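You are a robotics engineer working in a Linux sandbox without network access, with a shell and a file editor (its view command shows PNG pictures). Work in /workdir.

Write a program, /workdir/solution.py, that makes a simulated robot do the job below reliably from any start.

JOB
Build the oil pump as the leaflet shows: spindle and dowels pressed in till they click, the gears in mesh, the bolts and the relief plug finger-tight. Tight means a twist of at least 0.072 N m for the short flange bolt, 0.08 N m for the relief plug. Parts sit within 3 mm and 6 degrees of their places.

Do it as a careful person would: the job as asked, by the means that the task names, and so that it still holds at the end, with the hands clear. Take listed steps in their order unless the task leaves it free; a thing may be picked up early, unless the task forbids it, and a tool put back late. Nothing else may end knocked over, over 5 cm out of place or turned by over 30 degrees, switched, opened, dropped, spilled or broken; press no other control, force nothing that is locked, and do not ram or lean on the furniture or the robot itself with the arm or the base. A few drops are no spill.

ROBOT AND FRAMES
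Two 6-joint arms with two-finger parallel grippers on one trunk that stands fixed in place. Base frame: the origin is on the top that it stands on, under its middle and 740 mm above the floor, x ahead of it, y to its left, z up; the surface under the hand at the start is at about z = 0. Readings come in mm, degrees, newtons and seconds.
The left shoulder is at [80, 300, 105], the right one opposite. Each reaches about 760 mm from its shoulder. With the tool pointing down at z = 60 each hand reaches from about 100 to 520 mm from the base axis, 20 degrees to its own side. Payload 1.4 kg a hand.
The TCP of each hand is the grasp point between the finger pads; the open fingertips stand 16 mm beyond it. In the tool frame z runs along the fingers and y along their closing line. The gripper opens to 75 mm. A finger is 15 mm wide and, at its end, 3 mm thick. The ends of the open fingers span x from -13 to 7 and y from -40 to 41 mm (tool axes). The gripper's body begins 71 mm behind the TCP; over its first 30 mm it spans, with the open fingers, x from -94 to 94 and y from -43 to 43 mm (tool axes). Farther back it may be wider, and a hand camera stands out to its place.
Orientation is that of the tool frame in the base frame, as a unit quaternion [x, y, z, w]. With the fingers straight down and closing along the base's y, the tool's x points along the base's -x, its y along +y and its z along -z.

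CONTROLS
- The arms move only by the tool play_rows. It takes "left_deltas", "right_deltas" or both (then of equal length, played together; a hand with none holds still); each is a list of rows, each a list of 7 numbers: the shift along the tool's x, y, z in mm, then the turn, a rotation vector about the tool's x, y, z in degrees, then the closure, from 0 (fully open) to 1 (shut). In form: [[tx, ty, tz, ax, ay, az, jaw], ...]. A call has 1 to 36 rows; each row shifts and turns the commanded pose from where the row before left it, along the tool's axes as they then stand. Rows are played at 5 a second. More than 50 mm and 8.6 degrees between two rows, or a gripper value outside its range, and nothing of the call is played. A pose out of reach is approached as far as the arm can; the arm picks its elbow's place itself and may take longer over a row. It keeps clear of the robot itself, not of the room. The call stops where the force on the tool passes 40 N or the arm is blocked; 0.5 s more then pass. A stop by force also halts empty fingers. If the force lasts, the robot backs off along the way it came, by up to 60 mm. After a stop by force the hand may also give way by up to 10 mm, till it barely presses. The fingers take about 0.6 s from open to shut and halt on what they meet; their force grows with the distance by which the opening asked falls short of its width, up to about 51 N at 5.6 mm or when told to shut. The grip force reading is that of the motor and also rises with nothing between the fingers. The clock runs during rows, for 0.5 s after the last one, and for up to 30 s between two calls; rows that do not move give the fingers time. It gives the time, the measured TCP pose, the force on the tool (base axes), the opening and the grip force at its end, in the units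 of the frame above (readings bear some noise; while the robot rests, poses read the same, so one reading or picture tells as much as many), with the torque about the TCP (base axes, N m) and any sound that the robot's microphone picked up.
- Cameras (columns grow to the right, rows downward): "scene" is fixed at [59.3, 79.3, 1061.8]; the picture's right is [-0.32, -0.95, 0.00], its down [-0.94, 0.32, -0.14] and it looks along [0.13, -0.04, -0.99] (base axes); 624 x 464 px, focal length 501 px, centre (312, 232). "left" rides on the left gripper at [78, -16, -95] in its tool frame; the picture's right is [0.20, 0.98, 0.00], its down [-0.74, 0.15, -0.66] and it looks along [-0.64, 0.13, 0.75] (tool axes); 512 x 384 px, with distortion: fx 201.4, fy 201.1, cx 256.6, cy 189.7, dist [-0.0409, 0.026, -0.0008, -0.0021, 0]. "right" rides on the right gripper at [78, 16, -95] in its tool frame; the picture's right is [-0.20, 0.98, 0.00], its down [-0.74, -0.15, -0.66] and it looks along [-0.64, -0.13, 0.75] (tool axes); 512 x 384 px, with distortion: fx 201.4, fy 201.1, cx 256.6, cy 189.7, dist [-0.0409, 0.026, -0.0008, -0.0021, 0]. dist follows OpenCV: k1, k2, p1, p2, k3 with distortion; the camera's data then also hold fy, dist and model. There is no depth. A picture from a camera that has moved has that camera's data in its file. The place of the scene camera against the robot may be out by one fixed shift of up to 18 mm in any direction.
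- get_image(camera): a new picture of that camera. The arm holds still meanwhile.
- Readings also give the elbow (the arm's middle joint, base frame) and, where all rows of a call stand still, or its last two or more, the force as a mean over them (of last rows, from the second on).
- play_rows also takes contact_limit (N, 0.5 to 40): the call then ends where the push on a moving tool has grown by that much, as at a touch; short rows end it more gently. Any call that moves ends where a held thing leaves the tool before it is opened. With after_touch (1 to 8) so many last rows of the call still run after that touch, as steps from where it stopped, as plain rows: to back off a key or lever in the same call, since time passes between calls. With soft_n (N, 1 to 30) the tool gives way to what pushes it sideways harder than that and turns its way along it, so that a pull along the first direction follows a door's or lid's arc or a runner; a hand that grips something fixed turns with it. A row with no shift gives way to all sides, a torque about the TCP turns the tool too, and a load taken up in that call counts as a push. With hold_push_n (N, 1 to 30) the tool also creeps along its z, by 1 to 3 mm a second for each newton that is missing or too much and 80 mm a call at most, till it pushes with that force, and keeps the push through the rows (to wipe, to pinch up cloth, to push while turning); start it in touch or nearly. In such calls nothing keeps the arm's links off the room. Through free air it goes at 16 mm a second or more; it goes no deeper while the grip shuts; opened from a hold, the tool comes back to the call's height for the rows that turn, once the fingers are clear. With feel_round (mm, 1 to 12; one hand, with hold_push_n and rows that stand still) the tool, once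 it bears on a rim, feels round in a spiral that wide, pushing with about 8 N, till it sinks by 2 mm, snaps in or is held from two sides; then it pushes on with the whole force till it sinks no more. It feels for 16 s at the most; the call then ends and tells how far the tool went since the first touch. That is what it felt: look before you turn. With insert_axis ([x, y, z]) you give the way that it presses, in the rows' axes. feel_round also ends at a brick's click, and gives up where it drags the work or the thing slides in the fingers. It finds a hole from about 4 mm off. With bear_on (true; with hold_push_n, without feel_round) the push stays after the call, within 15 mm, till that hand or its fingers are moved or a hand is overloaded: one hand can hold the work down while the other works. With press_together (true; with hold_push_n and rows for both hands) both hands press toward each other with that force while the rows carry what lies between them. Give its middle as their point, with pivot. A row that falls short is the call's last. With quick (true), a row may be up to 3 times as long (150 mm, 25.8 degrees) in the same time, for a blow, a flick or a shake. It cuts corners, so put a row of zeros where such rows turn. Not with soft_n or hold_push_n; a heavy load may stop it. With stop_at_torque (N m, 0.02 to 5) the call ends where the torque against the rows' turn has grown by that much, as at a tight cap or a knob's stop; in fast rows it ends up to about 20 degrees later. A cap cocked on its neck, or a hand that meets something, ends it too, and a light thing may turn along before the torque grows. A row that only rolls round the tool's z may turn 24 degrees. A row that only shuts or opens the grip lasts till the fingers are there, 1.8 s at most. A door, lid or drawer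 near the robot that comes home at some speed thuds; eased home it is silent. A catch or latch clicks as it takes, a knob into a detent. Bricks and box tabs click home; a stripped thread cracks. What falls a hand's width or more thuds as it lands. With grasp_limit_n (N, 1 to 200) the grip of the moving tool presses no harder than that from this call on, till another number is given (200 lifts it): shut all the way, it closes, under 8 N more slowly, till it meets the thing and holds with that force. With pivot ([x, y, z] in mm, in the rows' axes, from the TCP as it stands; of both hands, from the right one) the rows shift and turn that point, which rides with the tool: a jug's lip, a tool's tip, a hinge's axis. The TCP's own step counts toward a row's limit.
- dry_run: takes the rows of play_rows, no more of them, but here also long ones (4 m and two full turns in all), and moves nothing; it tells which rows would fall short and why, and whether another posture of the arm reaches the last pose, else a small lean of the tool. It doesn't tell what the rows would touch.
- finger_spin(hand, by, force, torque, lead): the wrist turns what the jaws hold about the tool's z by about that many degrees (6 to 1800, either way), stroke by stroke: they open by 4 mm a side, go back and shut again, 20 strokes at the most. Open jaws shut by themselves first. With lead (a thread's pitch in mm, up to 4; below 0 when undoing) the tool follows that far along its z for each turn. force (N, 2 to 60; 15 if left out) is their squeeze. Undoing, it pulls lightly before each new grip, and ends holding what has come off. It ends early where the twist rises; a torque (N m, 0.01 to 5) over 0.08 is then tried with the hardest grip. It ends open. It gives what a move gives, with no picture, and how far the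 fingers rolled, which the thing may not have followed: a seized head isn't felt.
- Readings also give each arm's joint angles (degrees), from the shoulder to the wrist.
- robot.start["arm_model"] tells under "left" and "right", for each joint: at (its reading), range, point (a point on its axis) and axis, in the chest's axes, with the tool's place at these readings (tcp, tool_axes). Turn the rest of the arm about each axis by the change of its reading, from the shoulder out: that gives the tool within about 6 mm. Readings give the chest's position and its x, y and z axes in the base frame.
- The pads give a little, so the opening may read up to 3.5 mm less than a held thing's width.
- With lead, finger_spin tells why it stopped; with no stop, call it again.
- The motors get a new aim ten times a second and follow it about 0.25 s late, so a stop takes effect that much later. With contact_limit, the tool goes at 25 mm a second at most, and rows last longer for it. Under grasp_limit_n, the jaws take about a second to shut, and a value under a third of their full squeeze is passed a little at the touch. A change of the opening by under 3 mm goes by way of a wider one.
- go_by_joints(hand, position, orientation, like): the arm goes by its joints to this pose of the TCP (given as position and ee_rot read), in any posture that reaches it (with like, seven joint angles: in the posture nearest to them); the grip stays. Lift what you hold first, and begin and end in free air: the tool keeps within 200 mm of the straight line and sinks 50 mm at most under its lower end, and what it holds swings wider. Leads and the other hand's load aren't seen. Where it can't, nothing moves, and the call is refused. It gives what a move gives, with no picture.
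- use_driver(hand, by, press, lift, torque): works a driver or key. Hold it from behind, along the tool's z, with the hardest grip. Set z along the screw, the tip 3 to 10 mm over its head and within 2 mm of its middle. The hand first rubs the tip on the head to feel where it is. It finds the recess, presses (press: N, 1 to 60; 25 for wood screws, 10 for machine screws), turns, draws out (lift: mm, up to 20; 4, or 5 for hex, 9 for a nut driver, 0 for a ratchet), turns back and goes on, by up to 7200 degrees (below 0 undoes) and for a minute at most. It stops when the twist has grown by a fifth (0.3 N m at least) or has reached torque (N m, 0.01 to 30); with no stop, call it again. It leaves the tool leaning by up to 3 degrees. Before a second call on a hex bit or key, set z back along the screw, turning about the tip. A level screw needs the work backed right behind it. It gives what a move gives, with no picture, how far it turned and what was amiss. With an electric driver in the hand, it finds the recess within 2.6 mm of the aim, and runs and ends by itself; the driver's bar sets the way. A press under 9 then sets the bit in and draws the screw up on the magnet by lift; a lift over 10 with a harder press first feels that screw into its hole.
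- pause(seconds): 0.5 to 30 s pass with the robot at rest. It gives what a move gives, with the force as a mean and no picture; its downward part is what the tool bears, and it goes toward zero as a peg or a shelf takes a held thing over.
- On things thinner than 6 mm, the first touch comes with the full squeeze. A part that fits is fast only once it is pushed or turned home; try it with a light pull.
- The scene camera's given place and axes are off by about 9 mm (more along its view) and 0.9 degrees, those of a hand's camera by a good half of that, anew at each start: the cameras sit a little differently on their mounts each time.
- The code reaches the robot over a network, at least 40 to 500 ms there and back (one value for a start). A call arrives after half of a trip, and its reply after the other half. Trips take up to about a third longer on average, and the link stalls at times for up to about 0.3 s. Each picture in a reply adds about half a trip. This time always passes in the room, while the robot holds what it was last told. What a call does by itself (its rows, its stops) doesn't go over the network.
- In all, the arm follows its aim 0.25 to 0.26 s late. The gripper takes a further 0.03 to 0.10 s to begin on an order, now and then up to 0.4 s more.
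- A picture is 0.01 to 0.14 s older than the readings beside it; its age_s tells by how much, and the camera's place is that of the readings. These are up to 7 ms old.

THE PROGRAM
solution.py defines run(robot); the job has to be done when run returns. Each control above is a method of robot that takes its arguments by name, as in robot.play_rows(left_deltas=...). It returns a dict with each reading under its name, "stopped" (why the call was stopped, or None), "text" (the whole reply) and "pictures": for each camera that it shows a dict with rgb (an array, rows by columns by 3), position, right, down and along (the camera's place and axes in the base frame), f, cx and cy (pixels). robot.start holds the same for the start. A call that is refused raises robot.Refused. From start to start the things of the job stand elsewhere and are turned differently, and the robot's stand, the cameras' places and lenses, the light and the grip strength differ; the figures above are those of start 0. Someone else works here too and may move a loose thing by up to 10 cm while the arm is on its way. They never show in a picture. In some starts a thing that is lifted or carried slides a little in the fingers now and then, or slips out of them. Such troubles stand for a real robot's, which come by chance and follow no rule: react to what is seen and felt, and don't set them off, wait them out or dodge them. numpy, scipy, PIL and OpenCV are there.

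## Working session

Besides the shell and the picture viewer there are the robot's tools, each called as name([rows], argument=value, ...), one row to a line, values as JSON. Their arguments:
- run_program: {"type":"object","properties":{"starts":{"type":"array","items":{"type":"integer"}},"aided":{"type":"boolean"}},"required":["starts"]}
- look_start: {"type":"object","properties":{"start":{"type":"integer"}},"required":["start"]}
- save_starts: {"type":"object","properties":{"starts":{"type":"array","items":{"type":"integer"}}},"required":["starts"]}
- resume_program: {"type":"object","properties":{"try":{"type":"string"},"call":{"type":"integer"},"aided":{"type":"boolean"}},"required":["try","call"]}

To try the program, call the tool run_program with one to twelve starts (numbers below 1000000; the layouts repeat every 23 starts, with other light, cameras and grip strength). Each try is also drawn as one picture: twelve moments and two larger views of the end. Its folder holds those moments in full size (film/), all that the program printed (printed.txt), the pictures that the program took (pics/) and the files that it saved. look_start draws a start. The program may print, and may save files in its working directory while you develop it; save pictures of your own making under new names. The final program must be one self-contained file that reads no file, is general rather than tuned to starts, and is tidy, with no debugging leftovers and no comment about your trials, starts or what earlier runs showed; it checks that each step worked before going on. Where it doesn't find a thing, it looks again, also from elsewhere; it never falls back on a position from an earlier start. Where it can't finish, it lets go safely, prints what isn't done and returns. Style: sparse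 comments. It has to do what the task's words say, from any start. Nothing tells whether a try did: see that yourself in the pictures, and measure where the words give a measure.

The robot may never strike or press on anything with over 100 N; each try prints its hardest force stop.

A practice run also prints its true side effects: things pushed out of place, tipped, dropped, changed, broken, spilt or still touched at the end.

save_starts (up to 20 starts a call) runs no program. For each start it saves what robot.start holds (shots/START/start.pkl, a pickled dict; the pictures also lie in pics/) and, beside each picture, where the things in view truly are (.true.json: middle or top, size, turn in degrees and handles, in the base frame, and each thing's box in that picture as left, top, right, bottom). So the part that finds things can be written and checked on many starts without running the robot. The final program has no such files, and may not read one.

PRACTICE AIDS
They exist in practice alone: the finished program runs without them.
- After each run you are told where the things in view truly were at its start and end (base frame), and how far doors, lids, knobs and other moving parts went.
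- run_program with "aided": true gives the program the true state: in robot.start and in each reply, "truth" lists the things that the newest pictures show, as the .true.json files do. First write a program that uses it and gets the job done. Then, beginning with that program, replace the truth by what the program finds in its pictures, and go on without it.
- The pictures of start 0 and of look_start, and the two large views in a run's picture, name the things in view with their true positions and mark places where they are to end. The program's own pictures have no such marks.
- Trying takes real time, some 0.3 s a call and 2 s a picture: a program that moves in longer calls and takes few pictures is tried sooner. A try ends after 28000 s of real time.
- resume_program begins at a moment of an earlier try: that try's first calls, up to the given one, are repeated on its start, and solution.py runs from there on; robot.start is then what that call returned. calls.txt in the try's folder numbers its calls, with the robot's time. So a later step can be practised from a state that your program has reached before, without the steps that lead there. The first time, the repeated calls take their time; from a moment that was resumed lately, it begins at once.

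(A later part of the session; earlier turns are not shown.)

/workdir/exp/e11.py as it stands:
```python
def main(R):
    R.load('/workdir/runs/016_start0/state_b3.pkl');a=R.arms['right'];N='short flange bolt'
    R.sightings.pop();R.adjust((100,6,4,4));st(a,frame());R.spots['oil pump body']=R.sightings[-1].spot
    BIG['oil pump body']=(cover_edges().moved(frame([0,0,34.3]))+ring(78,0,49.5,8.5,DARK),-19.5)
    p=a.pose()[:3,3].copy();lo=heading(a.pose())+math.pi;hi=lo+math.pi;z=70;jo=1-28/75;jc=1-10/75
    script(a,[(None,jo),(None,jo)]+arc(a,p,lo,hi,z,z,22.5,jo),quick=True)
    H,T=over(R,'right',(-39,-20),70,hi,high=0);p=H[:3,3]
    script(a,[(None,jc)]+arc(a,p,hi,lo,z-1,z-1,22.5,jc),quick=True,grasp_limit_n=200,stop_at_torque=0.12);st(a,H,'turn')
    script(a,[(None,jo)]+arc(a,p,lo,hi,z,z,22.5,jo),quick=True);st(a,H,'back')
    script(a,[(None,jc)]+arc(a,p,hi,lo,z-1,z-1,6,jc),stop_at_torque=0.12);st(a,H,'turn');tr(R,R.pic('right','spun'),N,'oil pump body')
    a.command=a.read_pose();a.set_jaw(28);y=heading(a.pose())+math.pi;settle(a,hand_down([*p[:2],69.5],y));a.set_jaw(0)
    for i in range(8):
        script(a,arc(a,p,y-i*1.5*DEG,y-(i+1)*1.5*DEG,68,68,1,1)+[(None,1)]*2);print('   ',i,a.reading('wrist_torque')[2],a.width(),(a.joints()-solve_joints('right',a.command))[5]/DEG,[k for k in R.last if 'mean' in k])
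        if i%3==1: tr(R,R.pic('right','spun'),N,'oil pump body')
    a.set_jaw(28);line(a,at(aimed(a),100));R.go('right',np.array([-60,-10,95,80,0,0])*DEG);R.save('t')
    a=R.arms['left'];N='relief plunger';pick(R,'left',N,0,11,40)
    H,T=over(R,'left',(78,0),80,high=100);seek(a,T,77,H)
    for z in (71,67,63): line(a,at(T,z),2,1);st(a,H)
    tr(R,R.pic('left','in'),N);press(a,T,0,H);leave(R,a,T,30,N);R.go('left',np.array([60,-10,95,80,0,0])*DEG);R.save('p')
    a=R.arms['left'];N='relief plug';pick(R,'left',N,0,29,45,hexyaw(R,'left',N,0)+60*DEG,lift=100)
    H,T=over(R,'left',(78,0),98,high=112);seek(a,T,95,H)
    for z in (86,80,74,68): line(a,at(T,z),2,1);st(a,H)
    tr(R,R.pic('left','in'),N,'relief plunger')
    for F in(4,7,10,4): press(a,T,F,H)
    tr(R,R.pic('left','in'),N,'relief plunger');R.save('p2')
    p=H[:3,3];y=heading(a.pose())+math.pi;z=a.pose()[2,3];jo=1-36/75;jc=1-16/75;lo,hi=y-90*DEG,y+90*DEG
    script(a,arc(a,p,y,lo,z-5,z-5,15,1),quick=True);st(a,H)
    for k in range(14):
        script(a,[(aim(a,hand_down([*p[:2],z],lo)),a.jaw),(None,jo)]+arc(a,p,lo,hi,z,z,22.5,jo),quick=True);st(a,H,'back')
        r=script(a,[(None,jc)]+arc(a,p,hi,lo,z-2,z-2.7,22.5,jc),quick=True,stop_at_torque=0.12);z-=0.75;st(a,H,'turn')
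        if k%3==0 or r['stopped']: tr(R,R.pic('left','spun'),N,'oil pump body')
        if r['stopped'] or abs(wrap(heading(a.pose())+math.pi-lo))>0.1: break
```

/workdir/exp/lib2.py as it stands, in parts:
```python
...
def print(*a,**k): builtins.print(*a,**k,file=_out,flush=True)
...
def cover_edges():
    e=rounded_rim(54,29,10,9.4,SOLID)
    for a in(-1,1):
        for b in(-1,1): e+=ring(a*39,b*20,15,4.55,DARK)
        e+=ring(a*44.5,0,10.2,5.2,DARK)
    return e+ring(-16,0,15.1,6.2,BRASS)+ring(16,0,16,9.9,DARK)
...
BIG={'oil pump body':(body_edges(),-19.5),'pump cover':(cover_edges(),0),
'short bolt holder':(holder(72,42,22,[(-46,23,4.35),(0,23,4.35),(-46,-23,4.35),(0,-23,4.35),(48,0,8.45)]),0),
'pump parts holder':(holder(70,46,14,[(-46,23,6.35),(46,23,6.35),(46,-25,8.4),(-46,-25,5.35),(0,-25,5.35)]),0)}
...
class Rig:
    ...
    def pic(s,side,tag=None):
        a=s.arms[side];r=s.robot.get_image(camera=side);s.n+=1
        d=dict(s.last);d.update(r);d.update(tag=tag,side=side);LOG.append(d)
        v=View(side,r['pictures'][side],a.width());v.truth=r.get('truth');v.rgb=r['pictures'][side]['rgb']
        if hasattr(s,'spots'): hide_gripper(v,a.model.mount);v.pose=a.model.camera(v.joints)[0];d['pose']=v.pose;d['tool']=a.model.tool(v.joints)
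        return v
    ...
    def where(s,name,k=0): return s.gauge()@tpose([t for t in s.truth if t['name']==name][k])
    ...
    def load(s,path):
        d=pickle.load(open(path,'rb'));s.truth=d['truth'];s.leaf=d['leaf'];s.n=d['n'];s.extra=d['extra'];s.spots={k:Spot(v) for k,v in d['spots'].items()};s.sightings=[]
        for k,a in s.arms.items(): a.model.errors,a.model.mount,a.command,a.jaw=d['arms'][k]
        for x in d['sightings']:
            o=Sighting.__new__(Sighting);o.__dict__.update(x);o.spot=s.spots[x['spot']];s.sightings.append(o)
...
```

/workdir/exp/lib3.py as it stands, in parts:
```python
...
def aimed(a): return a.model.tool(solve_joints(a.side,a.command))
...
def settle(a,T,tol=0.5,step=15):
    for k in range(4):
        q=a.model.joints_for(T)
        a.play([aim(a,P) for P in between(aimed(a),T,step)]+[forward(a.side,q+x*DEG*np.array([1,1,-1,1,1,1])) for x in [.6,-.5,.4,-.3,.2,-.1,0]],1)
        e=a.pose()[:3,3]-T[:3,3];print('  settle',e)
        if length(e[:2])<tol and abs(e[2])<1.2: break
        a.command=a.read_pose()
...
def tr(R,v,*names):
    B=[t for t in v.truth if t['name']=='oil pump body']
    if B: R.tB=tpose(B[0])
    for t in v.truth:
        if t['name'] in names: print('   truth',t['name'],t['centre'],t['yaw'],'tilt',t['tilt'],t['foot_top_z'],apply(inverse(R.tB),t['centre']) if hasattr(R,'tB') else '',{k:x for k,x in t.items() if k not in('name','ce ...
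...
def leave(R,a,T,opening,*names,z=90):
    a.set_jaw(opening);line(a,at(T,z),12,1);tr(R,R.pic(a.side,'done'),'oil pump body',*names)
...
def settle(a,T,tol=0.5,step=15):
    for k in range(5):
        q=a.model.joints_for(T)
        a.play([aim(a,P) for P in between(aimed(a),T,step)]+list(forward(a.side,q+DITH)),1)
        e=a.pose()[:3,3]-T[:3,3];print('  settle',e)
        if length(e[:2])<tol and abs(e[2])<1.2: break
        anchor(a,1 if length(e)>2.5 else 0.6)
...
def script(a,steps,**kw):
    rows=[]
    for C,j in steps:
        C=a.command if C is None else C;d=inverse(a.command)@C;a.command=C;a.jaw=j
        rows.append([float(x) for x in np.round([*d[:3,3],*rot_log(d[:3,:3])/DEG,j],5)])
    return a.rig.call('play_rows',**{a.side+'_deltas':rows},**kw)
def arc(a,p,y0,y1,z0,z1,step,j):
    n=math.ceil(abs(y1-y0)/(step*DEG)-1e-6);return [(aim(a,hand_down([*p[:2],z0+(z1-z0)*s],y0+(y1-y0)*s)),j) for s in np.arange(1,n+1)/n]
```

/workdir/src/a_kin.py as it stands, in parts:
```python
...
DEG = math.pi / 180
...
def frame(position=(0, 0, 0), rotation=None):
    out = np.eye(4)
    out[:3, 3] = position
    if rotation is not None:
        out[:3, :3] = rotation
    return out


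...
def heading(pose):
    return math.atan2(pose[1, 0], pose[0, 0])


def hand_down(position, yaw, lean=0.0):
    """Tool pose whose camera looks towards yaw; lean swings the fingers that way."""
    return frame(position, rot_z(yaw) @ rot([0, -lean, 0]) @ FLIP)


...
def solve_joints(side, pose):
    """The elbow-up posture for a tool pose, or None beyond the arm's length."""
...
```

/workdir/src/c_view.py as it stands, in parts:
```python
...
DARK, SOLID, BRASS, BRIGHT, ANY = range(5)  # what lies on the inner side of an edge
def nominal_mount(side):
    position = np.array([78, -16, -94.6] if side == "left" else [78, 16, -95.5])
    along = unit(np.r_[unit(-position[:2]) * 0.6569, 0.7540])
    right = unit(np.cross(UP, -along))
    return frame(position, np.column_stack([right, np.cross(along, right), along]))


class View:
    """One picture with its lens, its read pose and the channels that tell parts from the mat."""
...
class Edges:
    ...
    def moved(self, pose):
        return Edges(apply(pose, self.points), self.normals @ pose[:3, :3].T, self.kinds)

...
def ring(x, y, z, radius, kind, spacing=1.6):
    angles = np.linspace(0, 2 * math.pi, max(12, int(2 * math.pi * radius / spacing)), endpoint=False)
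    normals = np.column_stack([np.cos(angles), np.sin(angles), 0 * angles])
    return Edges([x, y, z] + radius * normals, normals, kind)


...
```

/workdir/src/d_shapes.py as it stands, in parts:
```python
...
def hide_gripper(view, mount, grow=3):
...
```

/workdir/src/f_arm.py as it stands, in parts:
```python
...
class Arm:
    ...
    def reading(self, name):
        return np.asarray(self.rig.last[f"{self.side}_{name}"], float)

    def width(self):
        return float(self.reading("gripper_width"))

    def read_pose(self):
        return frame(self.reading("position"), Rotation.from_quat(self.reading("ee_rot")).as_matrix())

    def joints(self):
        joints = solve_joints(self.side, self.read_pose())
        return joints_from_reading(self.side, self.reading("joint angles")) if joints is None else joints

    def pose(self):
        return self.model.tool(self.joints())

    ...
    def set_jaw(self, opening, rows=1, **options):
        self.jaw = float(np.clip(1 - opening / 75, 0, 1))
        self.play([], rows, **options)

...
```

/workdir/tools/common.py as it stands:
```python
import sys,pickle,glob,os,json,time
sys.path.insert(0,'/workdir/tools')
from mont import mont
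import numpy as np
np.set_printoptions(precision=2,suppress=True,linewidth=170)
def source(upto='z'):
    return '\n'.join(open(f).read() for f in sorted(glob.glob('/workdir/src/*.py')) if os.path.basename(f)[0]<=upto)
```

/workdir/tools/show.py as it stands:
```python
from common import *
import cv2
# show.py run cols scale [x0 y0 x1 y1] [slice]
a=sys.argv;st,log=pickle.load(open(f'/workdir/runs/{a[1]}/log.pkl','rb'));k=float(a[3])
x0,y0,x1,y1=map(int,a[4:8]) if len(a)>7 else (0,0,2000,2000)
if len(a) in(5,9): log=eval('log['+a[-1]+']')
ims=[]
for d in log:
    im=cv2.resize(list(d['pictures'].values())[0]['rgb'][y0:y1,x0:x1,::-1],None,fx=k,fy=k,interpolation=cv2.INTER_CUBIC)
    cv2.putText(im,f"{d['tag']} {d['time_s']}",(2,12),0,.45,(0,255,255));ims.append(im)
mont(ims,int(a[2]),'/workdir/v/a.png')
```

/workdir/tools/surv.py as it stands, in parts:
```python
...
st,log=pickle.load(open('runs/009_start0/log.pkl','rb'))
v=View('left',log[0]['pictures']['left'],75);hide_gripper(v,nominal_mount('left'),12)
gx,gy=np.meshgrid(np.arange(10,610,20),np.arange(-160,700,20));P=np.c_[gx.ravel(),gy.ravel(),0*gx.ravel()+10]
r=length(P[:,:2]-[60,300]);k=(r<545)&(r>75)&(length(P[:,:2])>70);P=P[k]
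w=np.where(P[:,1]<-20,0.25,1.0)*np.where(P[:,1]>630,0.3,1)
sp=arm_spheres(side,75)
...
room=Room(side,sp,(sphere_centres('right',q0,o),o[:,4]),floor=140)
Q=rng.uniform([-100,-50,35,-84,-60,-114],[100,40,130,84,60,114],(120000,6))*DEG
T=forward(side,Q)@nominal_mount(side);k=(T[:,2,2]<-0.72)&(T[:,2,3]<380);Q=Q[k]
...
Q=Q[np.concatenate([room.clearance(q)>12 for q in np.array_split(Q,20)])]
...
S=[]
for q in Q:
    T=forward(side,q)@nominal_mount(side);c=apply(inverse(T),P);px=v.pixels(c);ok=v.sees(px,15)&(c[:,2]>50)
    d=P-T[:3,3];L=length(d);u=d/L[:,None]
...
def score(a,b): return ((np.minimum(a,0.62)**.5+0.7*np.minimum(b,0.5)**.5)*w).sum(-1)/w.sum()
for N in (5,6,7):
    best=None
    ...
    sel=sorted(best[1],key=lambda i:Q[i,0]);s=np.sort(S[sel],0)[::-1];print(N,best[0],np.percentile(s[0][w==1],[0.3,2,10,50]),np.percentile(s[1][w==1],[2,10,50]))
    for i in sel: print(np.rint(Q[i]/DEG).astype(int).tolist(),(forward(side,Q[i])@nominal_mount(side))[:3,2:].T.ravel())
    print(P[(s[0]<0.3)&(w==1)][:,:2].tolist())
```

```bash
cd /workdir && r=$(ls runs | tail -1); cat runs/$r/out.txt | grep -v "\[0.0, 36.0\]" | grep -v settle | sed 's/tilt \[[^]]*\]//; s/  */ /g'; python tools/show.py $r 5 2 175 110 335 260 "4:"
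```

```text
misfits 27 [ 1.44 4.75 13.55] [ 8.03 13.55 4.74 0.3 ]
 n 251 t 435.6 pos [276.78 1.75 73.35] yaw 144.9 cmd [279.28 1.05 68.65] F [1.5 0.7 1.2] M [0.01 0. 0.05] w 12.4 9.2
misfits 28 [ 1.45 4.74 13.55] [13.55 4.73 0.3 0.58]
body moved [ 0.64 -1.97] direct [-0.16 -0.16 35.39] [0.07 0.27 0.14]
turn n 258 t 450.7 pos [ 0.63 -0.04 69.85] yaw 89.7 cmd [-0. -0. 68.61] F [1.99 0.63 1.3 ] M [0. 0.02 0.04] w 12.0 18.4
back n 259 t 453.5 pos [ 0.21 -0.68 69.04] yaw -90.6 cmd [-0. -0. 69.61] F [-0.3 -0.45 0.3 ] M [-0.01 0. 0.02] w 28.0 0.1
 ## 260 play_rows 458.7 stopped in row 19 (right hand): the torque grew by the amount asked; the commanded pose is now the measured one ['stopped in row 19 (right hand): the torque grew by the amount asked; the commanded pose is now the measured one']
turn n 260 t 458.7 pos [-1.9 0.82 68.48] yaw 165.5 cmd [-0. -0. 68.61] F [-0.23 0.33 -0.4 ] M [-0.01 0. -0.07] w 12.4 18.0
 truth oil pump body [285.0, 60.0, 25.0] 56.0 tilt 0 [0.0, 50.0] [19.5 0. 25. ] {}
 truth short flange bolt [269.0, 0.0, 42.0] -47.0 tilt 0 [24.0, 60.0] [-39.19 -20.29 42. ] {}
 0 0.09 12.0 1.24177736043592 ['left_mean force', 'right_mean force']
 1 0.12 12.0 1.5523703763653627 ['left_mean force', 'right_mean force']
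 truth oil pump body [285.0, 60.0, 25.0] 55.0 tilt 0 [0.0, 50.0] [19.5 0. 25. ] {}
 truth short flange bolt [269.0, 0.0, 42.0] -48.0 tilt 0 [24.0, 60.0] [-38.83 -21.31 42. ] {}
 2 0.15 12.0 1.5008658550063163 ['left_mean force', 'right_mean force']
 3 0.15 12.0 1.5772265414432896 ['left_mean force', 'right_mean force']
 4 0.15 12.0 1.4349456210732436 ['left_mean force', 'right_mean force']
 truth oil pump body [285.0, 60.0, 25.0] 54.0 tilt 0 [0.0, 50.0] [19.5 0. 25. ] {}
 truth short flange bolt [267.0, 1.0, 42.0] -53.0 tilt 0 [24.0, 60.0] [-38.81 -20.12 42. ] {}
 5 0.12 12.0 1.4133432523415201 ['left_mean force', 'right_mean force']
 6 0.1 12.0 1.1928419332278735 ['left_mean force', 'right_mean force']
 7 0.16 12.0 1.879640996828901 ['left_mean force', 'right_mean force']
 truth oil pump body [288.0, 59.0, 25.0] 51.0 tilt 0 [0.0, 50.0] [19.5 0. 25. ] {}
 truth short flange bolt [267.0, 1.0, 42.0] -57.0 tilt 0 [24.0, 60.0] [-38.79 -20.18 42. ] {}
SAVED t call 279 time 485.7
grip n 284 t 495.9 pos [-0.22 -0.35 28.22] yaw 151.0 cmd [-0. 0. 27.] F [-0.9 0.5 1.4] M [0.01 0.01 0. ] w 14.4 50.9
lift n 285 t 497.4 pos [-0.88 1.42 82.74] yaw 151.0 cmd [-0. 0. 85.] F [ 0.4 -0.3 -0.9] M [-0.01 0.01 -0.02] w 14.4 50.7
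 truth relief plunger [293.0, 167.0, 64.0] 42.0 tilt 1 [55.0, 73.0] [106.58 64.08 64. ] {}
misfits 29 [ 1.52 4.76 13.49] [5.04 0.26 0.57 2.7 ]
body moved [-0.42 0.7 ] direct [ 0.22 0.05 35.13] [-0.22 -0.52 0.25]
touch n 292 t 507.4 pos [ 0.08 -0.25 75.95] yaw 93.1 cmd [-0. 0. 74.87] F [-0.62 -0.5 -0.1 ] M [-0.01 0.02 -0.01] w 14.4 51.2
wiggle n 293 t 510.7 pos [-0.31 -0.66 70.86] yaw 93.2 cmd [ 0.06 -0.43 70.85] F [-0.5 -0.02 -0.7 ] M [-0.02 0. 0.02] w 14.4 51.1
 n 294 t 511.8 pos [-0.46 -0.64 70.66] yaw 93.2 cmd [-0. 0. 70.87] F [-0.93 -0.75 -0.6 ] M [ 0.01 -0.03 -0.01] w 14.4 51.3
 n 295 t 513.0 pos [-0.22 -0.57 67.82] yaw 93.1 cmd [-0. 0. 66.87] F [-0.03 -1.56 0.2 ] M [ 0.02 0.01 -0.03] w 14.4 51.0
 n 296 t 514.3 pos [-0.58 -0.95 65.65] yaw 93.1 cmd [-0. 0. 62.87] F [-0.17 -0.27 1.6 ] M [ 0. -0.05 0. ] w 14.4 51.0
 truth relief plunger [324.0, 105.0, 47.0] 35.0 tilt 1 [38.0, 56.0] [77.9 0.97 47. ] {}
press 0.0 n 298 t 515.8 pos [-0.39 -0.68 65.81] yaw 93.2 cmd [-0. 0. 65.65] F [0.15 0.77 0.1 ] M [0. 0. 0.02] w 14.4 50.6
 truth oil pump body [288.0, 59.0, 25.0] 51.0 tilt 0 [0.0, 50.0] [19.5 0. 25. ] {}
 truth relief plunger [324.0, 105.0, 17.0] 36.0 tilt 0 [8.0, 26.0] [77.9 0.97 17. ] {}
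SAVED p call 302 time 522.4
 ## 303 play_rows 525.8 None ['left hand out of reach, approached as far as the arm can: row 14 (row 14: joint 4 at its end (1 is at the shoulder); short by 30.0 mm and 3.0 degrees)']
grip n 308 t 538.8 pos [-0.74 -0.3 44.98] yaw 172.7 cmd [-0. 0. 45.] F [-0.1 -0.4 -0.1] M [ 0. -0.01 0.01] w 0.0 39.8
 ## 309 play_rows 540.1 None ['left hand out of reach, approached as far as the arm can: row 3 (row 3: joint 4 at its end (1 is at the shoulder); short by 19.0 mm and 0.0 degrees)']
lift n 309 t 540.1 pos [-1.06 1.56 79.92] yaw 172.7 cmd [ -0. 0. 100.] F [ 0. -0.4 -0.3] M [-0.01 -0.03 0.01] w 0.0 39.2
 truth relief plug [261.0, -69.0, 10.0] 133.0 tilt 76 [-10.0, 31.0] [-96.97 -59.57 10. ] {}
misfits 30 [ 1.44 4.72 13.48] [0.25 0.58 2.76 0.57]
body moved [0.82 0.58] direct [-0.1 -0.14 34.9 ] [-0.19 0.2 -0.08]
touch n 316 t 550.4 pos [-0.2 -0.57 94.43] yaw 93.3 cmd [-0. 0. 93.1] F [-0.2 -1.19 0.9 ] M [-0.01 0.03 -0.01] w 0.0 39.6
wiggle n 317 t 553.7 pos [ 0.47 -0.38 88.58] yaw 93.4 cmd [ 0.07 -0.57 89.31] F [0.43 0.74 0.6 ] M [-0.01 0.03 -0.01] w 0.0 39.6
 n 318 t 555.0 pos [ 0.16 0.53 85.43] yaw 93.4 cmd [-0. 0. 86.1] F [-0.22 -0.05 0. ] M [ 0.01 -0.02 0. ] w 0.0 39.2
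 n 319 t 556.5 pos [ 0.17 0.71 80.43] yaw 93.4 cmd [-0. 0. 80.1] F [0.72 0.07 1. ] M [0.02 0.03 0.01] w 0.0 39.6
 n 320 t 557.9 pos [-0.02 -0.02 75.15] yaw 93.4 cmd [-0. 0. 74.1] F [-0.31 0.39 -0.7 ] M [0.03 0.02 0. ] w 0.0 39.3
 n 321 t 559.4 pos [-0.11 -0.67 68.87] yaw 93.4 cmd [-0. 0. 68.1] F [-0.24 0.45 0.9 ] M [ 0.03 -0.01 -0.01] w 0.0 39.1
 truth relief plunger [324.0, 105.0, 17.0] 36.0 tilt 0 [8.0, 26.0] [77.9 0.97 17. ] {}
 truth relief plug [261.0, -69.0, 10.0] 133.0 tilt 76 [-10.0, 31.0] [-96.97 -59.57 10. ] {}
press 4.0 n 323 t 561.1 pos [-0.03 -1.22 65.66] yaw 93.4 cmd [ 0.18 -1.18 60.54] F [ 0.3 -1.17 3.2 ] M [-0.03 -0.06 0.02] w 0.0 38.9
press 7.0 n 324 t 562.6 pos [-0.17 -1.21 65.45] yaw 93.4 cmd [ 0.28 -1.79 51.09] F [ 0.01 -1.28 9.4 ] M [-0.05 -0.07 0.01] w 0.0 39.6
press 10.0 n 325 t 564.1 pos [-0.25 -1.27 65.21] yaw 93.4 cmd [ 0.39 -2.36 44.65] F [ 0.16 -0.51 11.3 ] M [-0.04 -0.1 0.01] w 0.0 39.0
 K [-31.06 100.97 72.38 8.45 86.31 5.23] [-0.09 -2.02 -1.9 2.99 0.02 0.11]
press 4.0 n 326 t 565.5 pos [-0.18 -1.21 65.6 ] yaw 93.4 cmd [ 0.17 -1.09 56.89] F [ 0.31 -0.39 5.8 ] M [-0.04 -0.09 -0.01] w 0.0 39.4
 truth relief plunger [324.0, 105.0, 17.0] 36.0 tilt 0 [8.0, 26.0] [77.9 0.97 17. ] {}
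 truth relief plug [261.0, -69.0, 10.0] 133.0 tilt 76 [-10.0, 31.0] [-96.97 -59.57 10. ] {}
SAVED p2 call 327 time 565.5
 n 328 t 567.7 pos [-0.39 -0.38 60.85] yaw 3.7 cmd [ 0. 0. 60.6] F [ 0.92 -0.03 0.2 ] M [0. 0.01 0.01] w 0.0 39.3
back n 329 t 575.2 pos [ 0.83 -9.54 61.25] yaw -177.4 cmd [-0. 0. 65.6] F [ 0.54 -1.62 -2.8 ] M [ 0.15 0.07 -0.29] w 1.2 0.1
 ## 330 play_rows 581.2 stopped in row 3 (left hand): the torque grew by the amount asked; the commanded pose is now the measured one ['stopped in row 3 (left hand): the torque grew by the amount asked; the commanded pose is now the measured one']
turn n 330 t 581.2 pos [ 3.85 -4.99 61.01] yaw 174.3 cmd [ 0. 0. 62.9] F [ 0.06 -1.5 0.3 ] M [ 0.29 0.01 -0.25] w 2.4 0.0
 truth oil pump body [375.0, 148.0, 25.0] -136.0 tilt 0 [0.0, 50.0] [19.5 0. 25. ] {}
 truth relief plug [261.0, -69.0, 10.0] 133.0 tilt 76 [-10.0, 31.0] [252.25 76.91 10. ] {}
real 371.298380613327
```

View /workdir/v/a.png

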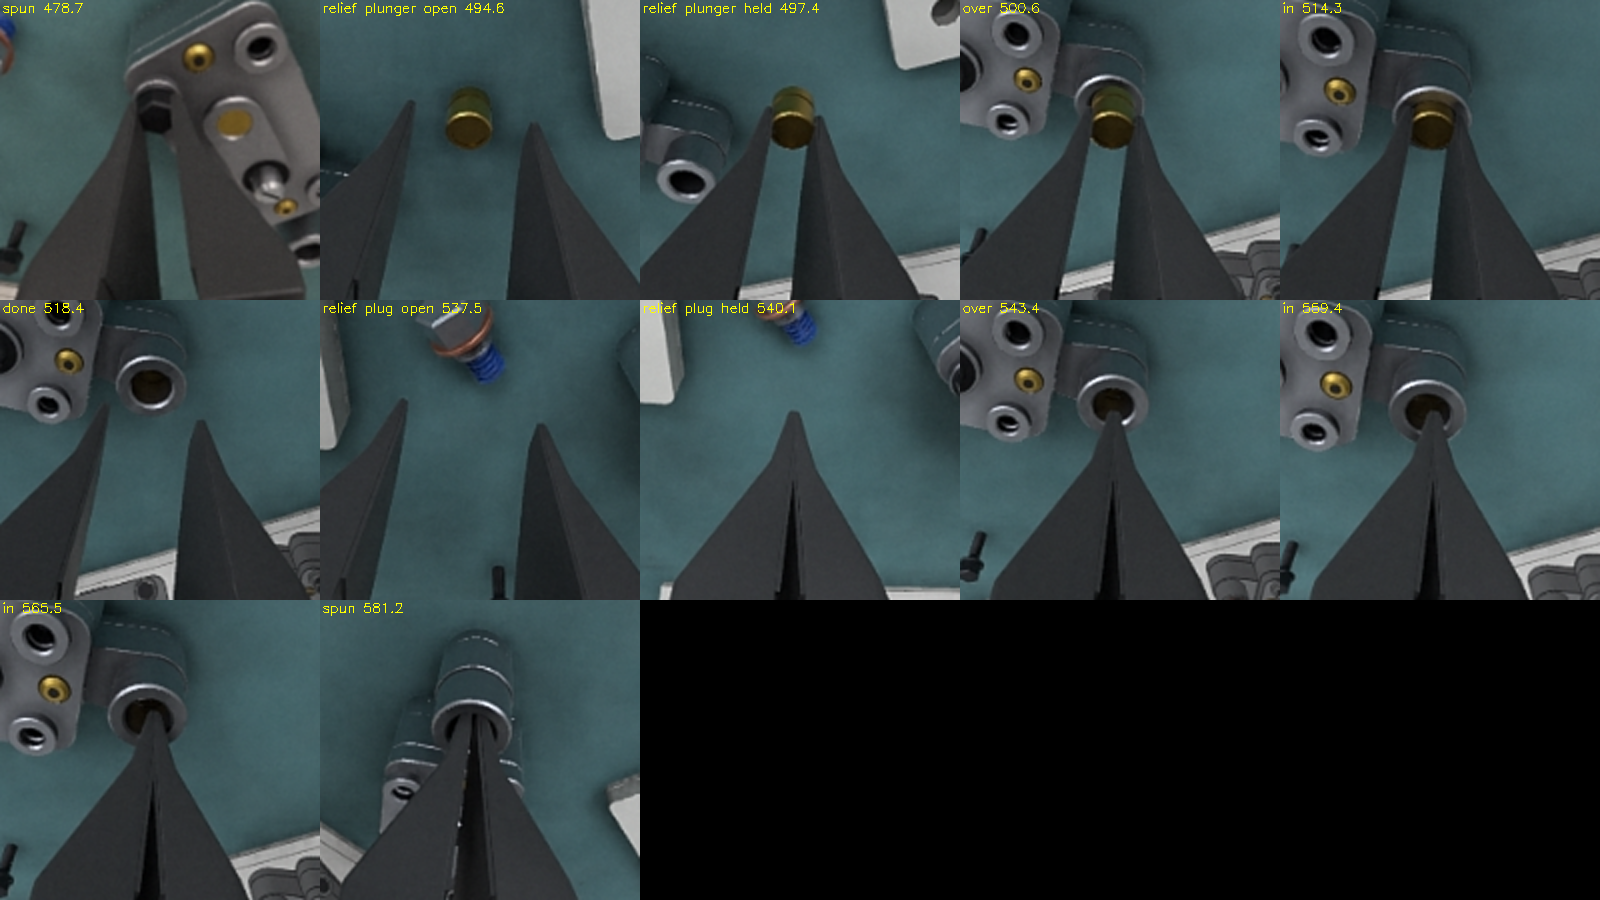

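```bash
cd /workdir
python - <<'E'
s=open('/workdir/exp/e11.py').read()
s="def main(R):\n    R.load('/workdir/runs/017_start0/state_p.pkl')\n    BIG['oil pump body']=(cover_edges().moved(frame([0,0,34.3]))+ring(78,0,49.5,8.5,DARK),-19.5)\n"+s[s.index("    a=R.arms['left'];N='relief plug'"):].replace("+60*DEG,lift=100","-60*DEG,lift=85")
s=s.replace("    p=H[:3,3];y=","    if a.width()<10: return\n    p=H[:3,3];y=")
s+="""    a.command=a.read_pose();a.set_jaw(36);y=heading(a.pose())+math.pi;z=a.pose()[2,3];settle(a,hand_down([*p[:2],z],y));a.set_jaw(0)
    for i in range(5):
        script(a,arc(a,p,y-i*1.5*DEG,y-(i+1)*1.5*DEG,z,z,1,1)+[(None,1)]*2);print('   ',i,a.reading('wrist_torque')[2],a.width(),(a.joints()-solve_joints('left',a.command))[5]/DEG)
        if i%3==1: tr(R,R.pic('left','spun'),N,'oil pump body')
    leave(R,a,aimed(a),36,N)
"""
open('/workdir/exp/e12.py','w').write(s)
E
tools/mk lib3 e12
```

```text
(no output)
```

resume_program(try="017_start0", call=302, aided=true)

```text
start 0: the program ran to its end; ended at 628 s after 57 calls; force stops 0; side effects: none; picture: runs/018_start0/film.png
truly, at the start (base frame, mm): oil pump body middle [286.0, 61.0, 25.0], turned 56.0 degrees; idler gear middle [399.0, 70.0, 10.0], turned -169.0 degrees; drive gear middle [109.0, 110.0, 28.0], turned -106.0 degrees; pump cover middle [393.0, -125.0, 8.0], turned -35.0 degrees; relief plunger middle [294.0, 165.0, 9.0], turned 41.0 degrees; idler spindle middle [360.0, 287.0, 20.0], turned -42.0 degrees; dowel middle [413.0, 274.0, 12.0], turned -38.0 degrees; short flange bolt middle [425.0, -298.0, 18.0], turned 163.0 degrees; short flange bolt middle [101.0, -105.0, 18.0], turned -94.0 degrees; short flange bolt middle [166.0, -62.0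, 18.0], turned -35.0 degrees; short flange bolt middle [416.0, -41.0, 18.0], turned -70.0 degrees; relief plug middle [283.0, -67.0, 18.0], turned 83.0 degrees; pump parts holder middle [270.0, 280.0, 7.0], turned -90.0 degrees; short bolt holder middle [265.0, -190.0, 11.0], turned -90.0 degrees; leaflet middle [581.0, 59.0, 133.0], turned -87.0 degrees; red bench bin middle [690.0, 530.0, 38.0], turned -88.0 degrees
truly, at the end (base frame, mm): oil pump body middle [281.0, 67.0, 25.0], turned 38.0 degrees; drive gear middle [278.0, 65.0, 32.0], turned -105.0 degrees; pump cover middle [266.0, 55.0, 42.0], turned 38.0 degrees; dowel middle [231.0, 28.0, 35.0], turned -129.0 degrees; dowel middle [301.0, 83.0, 35.0], turned -94.0 degrees; short flange bolt middle [425.0, -298.0, 18.0], turned 163.0 degrees; short flange bolt middle [101.0, -105.0, 18.0], turned -94.0 degrees; short flange bolt middle [247.0, 16.0, 42.0], turned -70.0 degrees; short flange bolt middle [416.0, -41.0, 18.0], turned -70.0 degrees; relief plug middle [327.0, 103.0, 45.0], turned 167.0 degrees; pump parts holder middle [270.0, 280.0, 7.0], turned -90.0 degrees; leaflet middle [581.0, 59.0, 133.0], turned -87.0 degrees; short bolt holder middle [265.0, -190.0, 11.0], turned -90.0 degrees
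```

```bash
cd /workdir && r=$(ls runs | tail -1); cat runs/$r/out.txt | grep -v "\[0.0, 36.0\]" | grep -v settle | sed 's/tilt \[[^]]*\]//; s/  */ /g'; python tools/show.py $r 5 2 175 110 335 260
```

```text
grip n 307 t 534.8 pos [ 0.53 -0.3 45.74] yaw 52.8 cmd [-0. 0. 45.] F [ 0.3 -0.2 0.1] M [-0.02 -0.02 0.01] w 18.0 50.3
lift n 308 t 536.3 pos [ 0.75 0.47 84.78] yaw 52.6 cmd [-0. 0. 85.] F [ 0. 1.1 -1.1] M [-0.04 -0.02 -0.01] w 18.0 51.5
 truth relief plug [283.0, -66.0, 58.0] 83.0 tilt 2 [39.0, 76.0] [-80.79 -74.78 58. ] {}
misfits 31 [ 1.44 4.67 13.48] [0.21 0.57 2.6 0.09]
body moved [1.09 0.71] direct [-0.02 -0.06 34.99] [-0.13 0.02 -0.01]
touch n 316 t 550.3 pos [ 1.07 -0.19 93.52] yaw 93.3 cmd [-0. 0. 93.01] F [ 0.03 -1.78 0. ] M [0.01 0.01 0. ] w 18.0 50.9
wiggle n 317 t 553.6 pos [-0.03 0.03 87.29] yaw 93.3 cmd [ 0.07 -0.56 88.4 ] F [ 0.2 0.55 -1.2 ] M [-0.01 0. -0.04] w 18.0 51.1
 n 318 t 554.9 pos [ 0.32 -0.2 86.48] yaw 93.3 cmd [-0. 0. 86.01] F [ 0.33 -0.25 -0.6 ] M [ 0.03 0.02 -0.03] w 18.0 50.9
 n 319 t 556.4 pos [ 0.54 0.53 80.34] yaw 93.4 cmd [-0. 0. 80.01] F [-0.82 1.65 -0.8 ] M [ 0. -0.01 0.01] w 18.0 51.0
 n 320 t 557.8 pos [-0.71 0.2 76.72] yaw 93.4 cmd [-0. 0. 74.01] F [ 0.58 -0.56 0. ] M [-0.02 0.04 -0.01] w 18.0 51.2
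 n 321 t 559.3 pos [-0.63 -0.09 75.39] yaw 93.3 cmd [-0. 0. 68.01] F [ 1.17 -2.4 4.5 ] M [ 0.1 0.06 -0.01] w 18.0 51.4
 truth relief plunger [325.0, 105.0, 17.0] 36.0 tilt 0 [8.0, 26.0] [77.76 -0.43 17. ] {}
 truth relief plug [325.0, 105.0, 49.0] 175.0 tilt 0 [31.0, 68.0] [77.76 -0.43 49. ] {}
press 4.0 n 323 t 560.6 pos [-0.41 -0.18 75.18] yaw 93.4 cmd [ 0.18 -1.34 67.03] F [ 0.43 -0.68 4.5 ] M [0.09 0.11 0.02] w 18.0 50.7
press 7.0 n 324 t 562.1 pos [-0.97 -0.34 75.09] yaw 93.2 cmd [ 0.31 -2.19 60.55] F [0.56 0.58 8.1 ] M [-0.11 -0.16 -0.02] w 18.0 50.7
press 10.0 n 325 t 563.6 pos [-0.8 -0.35 74.89] yaw 93.4 cmd [ 0.43 -2.93 54.17] F [ 0.3 -1.17 11.2 ] M [-0.06 -0.08 0.01] w 18.0 50.7
 K [-117.24 96.84 81.37 5.35 -2.3 7.46] [-0.04 -2.09 -1.8 3.1 -0.26 0.04]
press 4.0 n 326 t 565.1 pos [-1.01 -0.27 75.2 ] yaw 93.2 cmd [ 0.18 -1.32 66.54] F [ 0.05 -0.22 4.1 ] M [ 0. -0.04 -0.01] w 18.0 50.9
 truth relief plunger [325.0, 105.0, 17.0] 36.0 tilt 0 [8.0, 26.0] [77.76 -0.43 17. ] {}
 truth relief plug [325.0, 105.0, 49.0] 174.0 tilt 0 [31.0, 68.0] [77.76 -0.43 49. ] {}
SAVED p2 call 327 time 565.1
 n 328 t 567.2 pos [-0.65 -0.21 75.73] yaw 3.3 cmd [ 0. 0. 70.2] F [-1.08 -1.52 4.8 ] M [0.19 0.25 0.01] w 18.0 50.2
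back n 329 t 570.1 pos [-1.3 -0.62 74.91] yaw -177.2 cmd [-0. 0. 75.2] F [ 0.25 -2.37 0.9 ] M [ 0.02 0.02 -0.04] w 36.0 0.0
turn n 330 t 573.2 pos [-0.29 -0.59 74.58] yaw 3.2 cmd [ 0. 0. 72.5] F [0.16 0.13 0.1 ] M [-0.12 0.06 0.07] w 18.4 19.7
 truth oil pump body [288.0, 60.0, 25.0] 51.0 tilt 0 [0.0, 50.0] [19.5 0. 25. ] {}
 truth relief plug [325.0, 105.0, 48.0] -95.0 tilt 0 [30.0, 67.0] [77.76 -0.43 48. ] {}
back n 332 t 576.3 pos [-0.84 -0.53 73.87] yaw -176.9 cmd [-0. 0. 74.45] F [-0.01 -1.42 0.7 ] M [-0.01 -0.03 -0.03] w 36.4 0.0
turn n 333 t 579.6 pos [-0.19 -0.52 74.1 ] yaw 3.4 cmd [ 0. 0. 71.75] F [-0.58 -2.14 2.8 ] M [0.03 0.08 0.09] w 18.4 23.3
back n 334 t 582.9 pos [-1.52 -0.92 72.84] yaw -177.3 cmd [-0. 0. 73.7] F [ 1.24 -3.12 -0.1 ] M [-0.03 0.02 -0.02] w 36.4 0.1
turn n 335 t 586.3 pos [-0.11 -0.74 72.93] yaw 3.3 cmd [ 0. 0. 71.] F [ 0.54 -3.68 2.8 ] M [0.1 0.2 0.02] w 18.4 24.2
back n 336 t 589.3 pos [-1.5 -1.66 72.08] yaw -177.1 cmd [-0. 0. 72.95] F [ 1.04 -1.6 0.2 ] M [ 0. 0.01 -0.01] w 36.4 0.1
turn n 337 t 593.0 pos [-0.34 -1.27 71.71] yaw 3.7 cmd [ 0. 0. 70.25] F [ 0.86 -2.65 2.8 ] M [0.06 0.21 0.04] w 18.4 23.6
 truth oil pump body [289.0, 60.0, 25.0] 51.0 tilt 0 [0.0, 50.0] [19.5 -0. 25. ] {}
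 truth relief plug [326.0, 105.0, 46.0] 86.0 tilt 0 [28.0, 64.0] [77.76 -0.43 46. ] {}
back n 339 t 596.2 pos [-0.95 -0.72 71.42] yaw -177.1 cmd [-0. 0. 72.2] F [-0.37 -3.52 -0.3 ] M [ 0.04 0.02 -0.04] w 36.4 0.0
turn n 340 t 599.5 pos [-0.4 -0.85 71.19] yaw 3.7 cmd [ 0. 0. 69.5] F [ 0.58 -2.62 2.3 ] M [-0.07 0.1 0. ] w 18.4 24.1
back n 341 t 602.6 pos [-0.46 0.41 70.24] yaw -177.1 cmd [-0. 0. 71.45] F [-1.38 1.71 -1.1 ] M [-0.07 -0.01 -0.03] w 36.4 0.2
 ## 342 play_rows 605.4 stopped in row 7 (left hand): the torque grew by the amount asked; the commanded pose is now the measured one ['stopped in row 7 (left hand): the torque grew by the amount asked; the commanded pose is now the measured one']
turn n 342 t 605.4 pos [-2.67 -1.52 70.28] yaw 91.1 cmd [ 0. 0. 68.75] F [-1.62 -1.18 -1.3 ] M [-0.03 -0.05 -0.08] w 18.4 24.1
 truth oil pump body [280.0, 66.0, 25.0] 37.0 tilt 0 [0.0, 50.0] [19.5 0. 25. ] {}
 truth relief plug [326.0, 102.0, 45.0] 172.0 tilt 0 [27.0, 63.0] [77.9 1.07 45. ] {}
 0 0.07 18.0 0.9521197486967368
 1 0.13 18.0 0.9167867731260846
 truth oil pump body [281.0, 67.0, 25.0] 38.0 tilt 0 [0.0, 50.0] [19.5 0. 25. ] {}
 truth relief plug [327.0, 103.0, 45.0] 171.0 tilt 0 [27.0, 63.0] [77.91 0.05 45. ] {}
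 2 0.15 18.0 1.1076811675467126
 3 0.12 18.0 1.1273240755166354
 4 0.1 18.0 1.3985290914901292
 truth oil pump body [281.0, 67.0, 25.0] 38.0 tilt 0 [0.0, 50.0] [19.5 0. 25. ] {}
 truth relief plug [327.0, 103.0, 45.0] 167.0 tilt 0 [27.0, 63.0] [77.91 0.05 45. ] {}
 truth oil pump body [281.0, 67.0, 25.0] 38.0 tilt 0 [0.0, 50.0] [19.5 0. 25. ] {}
 truth relief plug [327.0, 103.0, 45.0] 167.0 tilt 0 [27.0, 63.0] [77.91 0.05 45. ] {}
real 297.2329704761505
```

View /workdir/v/a.png

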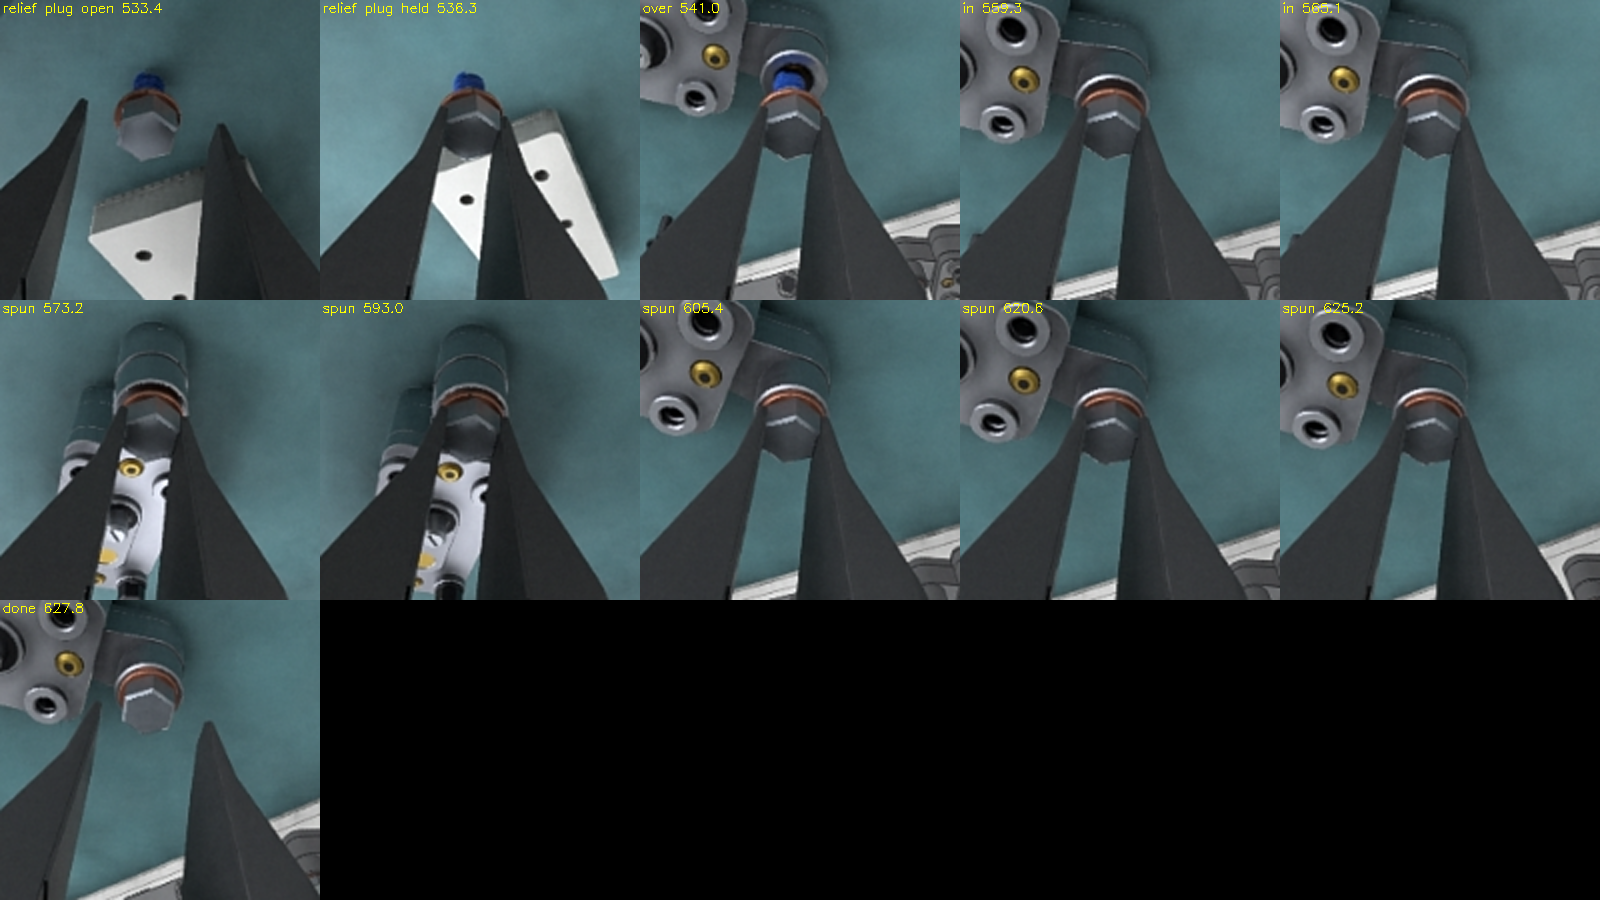

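```bash
cd /workdir
python - <<'E'
s=open('tools/surv.py').read()
s=s.replace("v=View('left',log[0]['pictures']['left'],75);hide_gripper(v,nominal_mount('left'),12)","VV=[View('left',log[0]['pictures']['left'],o) for o in (75,0)]\nfor v in VV: hide_gripper(v,nominal_mount('left'),12)")
s=s.replace("(120000,6)","(300000,6)").replace("S=[]\nfor q in Q:","S=[];Q=np.repeat(Q,2,0)\nfor i,q in enumerate(Q):\n    v=VV[i%2]").replace("for N in (5,6,7)","for N in (7,8)").replace("print(np.rint(Q[i]/DEG)","print((75,0)[i%2],np.rint(Q[i]/DEG)")
s=s.replace("np.where(P[:,1]<-20,0.25,1.0)","np.where(P[:,1]<-20,0.6,1.0)")
open('tools/surv.py','w').write(s)
E
python tools/surv.py
```

```text
1363
7 1.258706864365988 [0.37 0.54 0.58 0.65] [0.38 0.43 0.53]
0 [-91, -30, 119, 81, 9, -109] [ -0.52  -0.06  -0.85 187.7  119.88 279.61]
0 [-48, -23, 127, 79, 43, -100] [  0.01   0.05  -1.   278.84 265.25 304.9 ]
75 [-29, -20, 123, 53, -28, 111] [  0.12   0.08  -0.99 233.07  56.97 306.13]
0 [-4, -29, 128, 79, 52, -89] [  0.18   0.18  -0.97 197.13 422.53 333.7 ]
0 [5, 0, 108, 60, -40, 107] [ -0.09  -0.05  -0.99 401.57 197.34 307.  ]
0 [49, 2, 98, 79, -35, 114] [ -0.23  -0.27  -0.93 381.81 478.98 316.3 ]
0 [94, -43, 127, 78, -20, 111] [ -0.27  -0.07  -0.96 173.52 474.82 301.63]
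[]
8 1.2677989491191273 [0.5  0.53 0.59 0.66] [0.4  0.47 0.56]
75 [-29, -20, 123, 53, -28, 111] [  0.12   0.08  -0.99 233.07  56.97 306.13]
0 [-12, -7, 111, 72, -47, 81] [  0.    -0.11  -0.99 268.51 117.63 330.06]
0 [-7, 5, 96, 77, -30, 104] [ -0.25   0.17  -0.95 384.6  124.73 298.87]
0 [7, 7, 95, 82, 42, -104] [ -0.11   0.01  -0.99 356.5  478.7  328.41]
0 [27, -8, 104, 83, -27, 56] [  0.14   0.3   -0.95 279.61 263.87 310.04]
75 [46, -31, 107, 79, 12, -108] [  0.55  -0.12  -0.83  87.42 521.01 347.51]
0 [49, 2, 98, 79, -35, 114] [ -0.23  -0.27  -0.93 381.81 478.98 316.3 ]
0 [94, -43, 127, 78, -20, 111] [ -0.27  -0.07  -0.96 173.52 474.82 301.63]
[]
```

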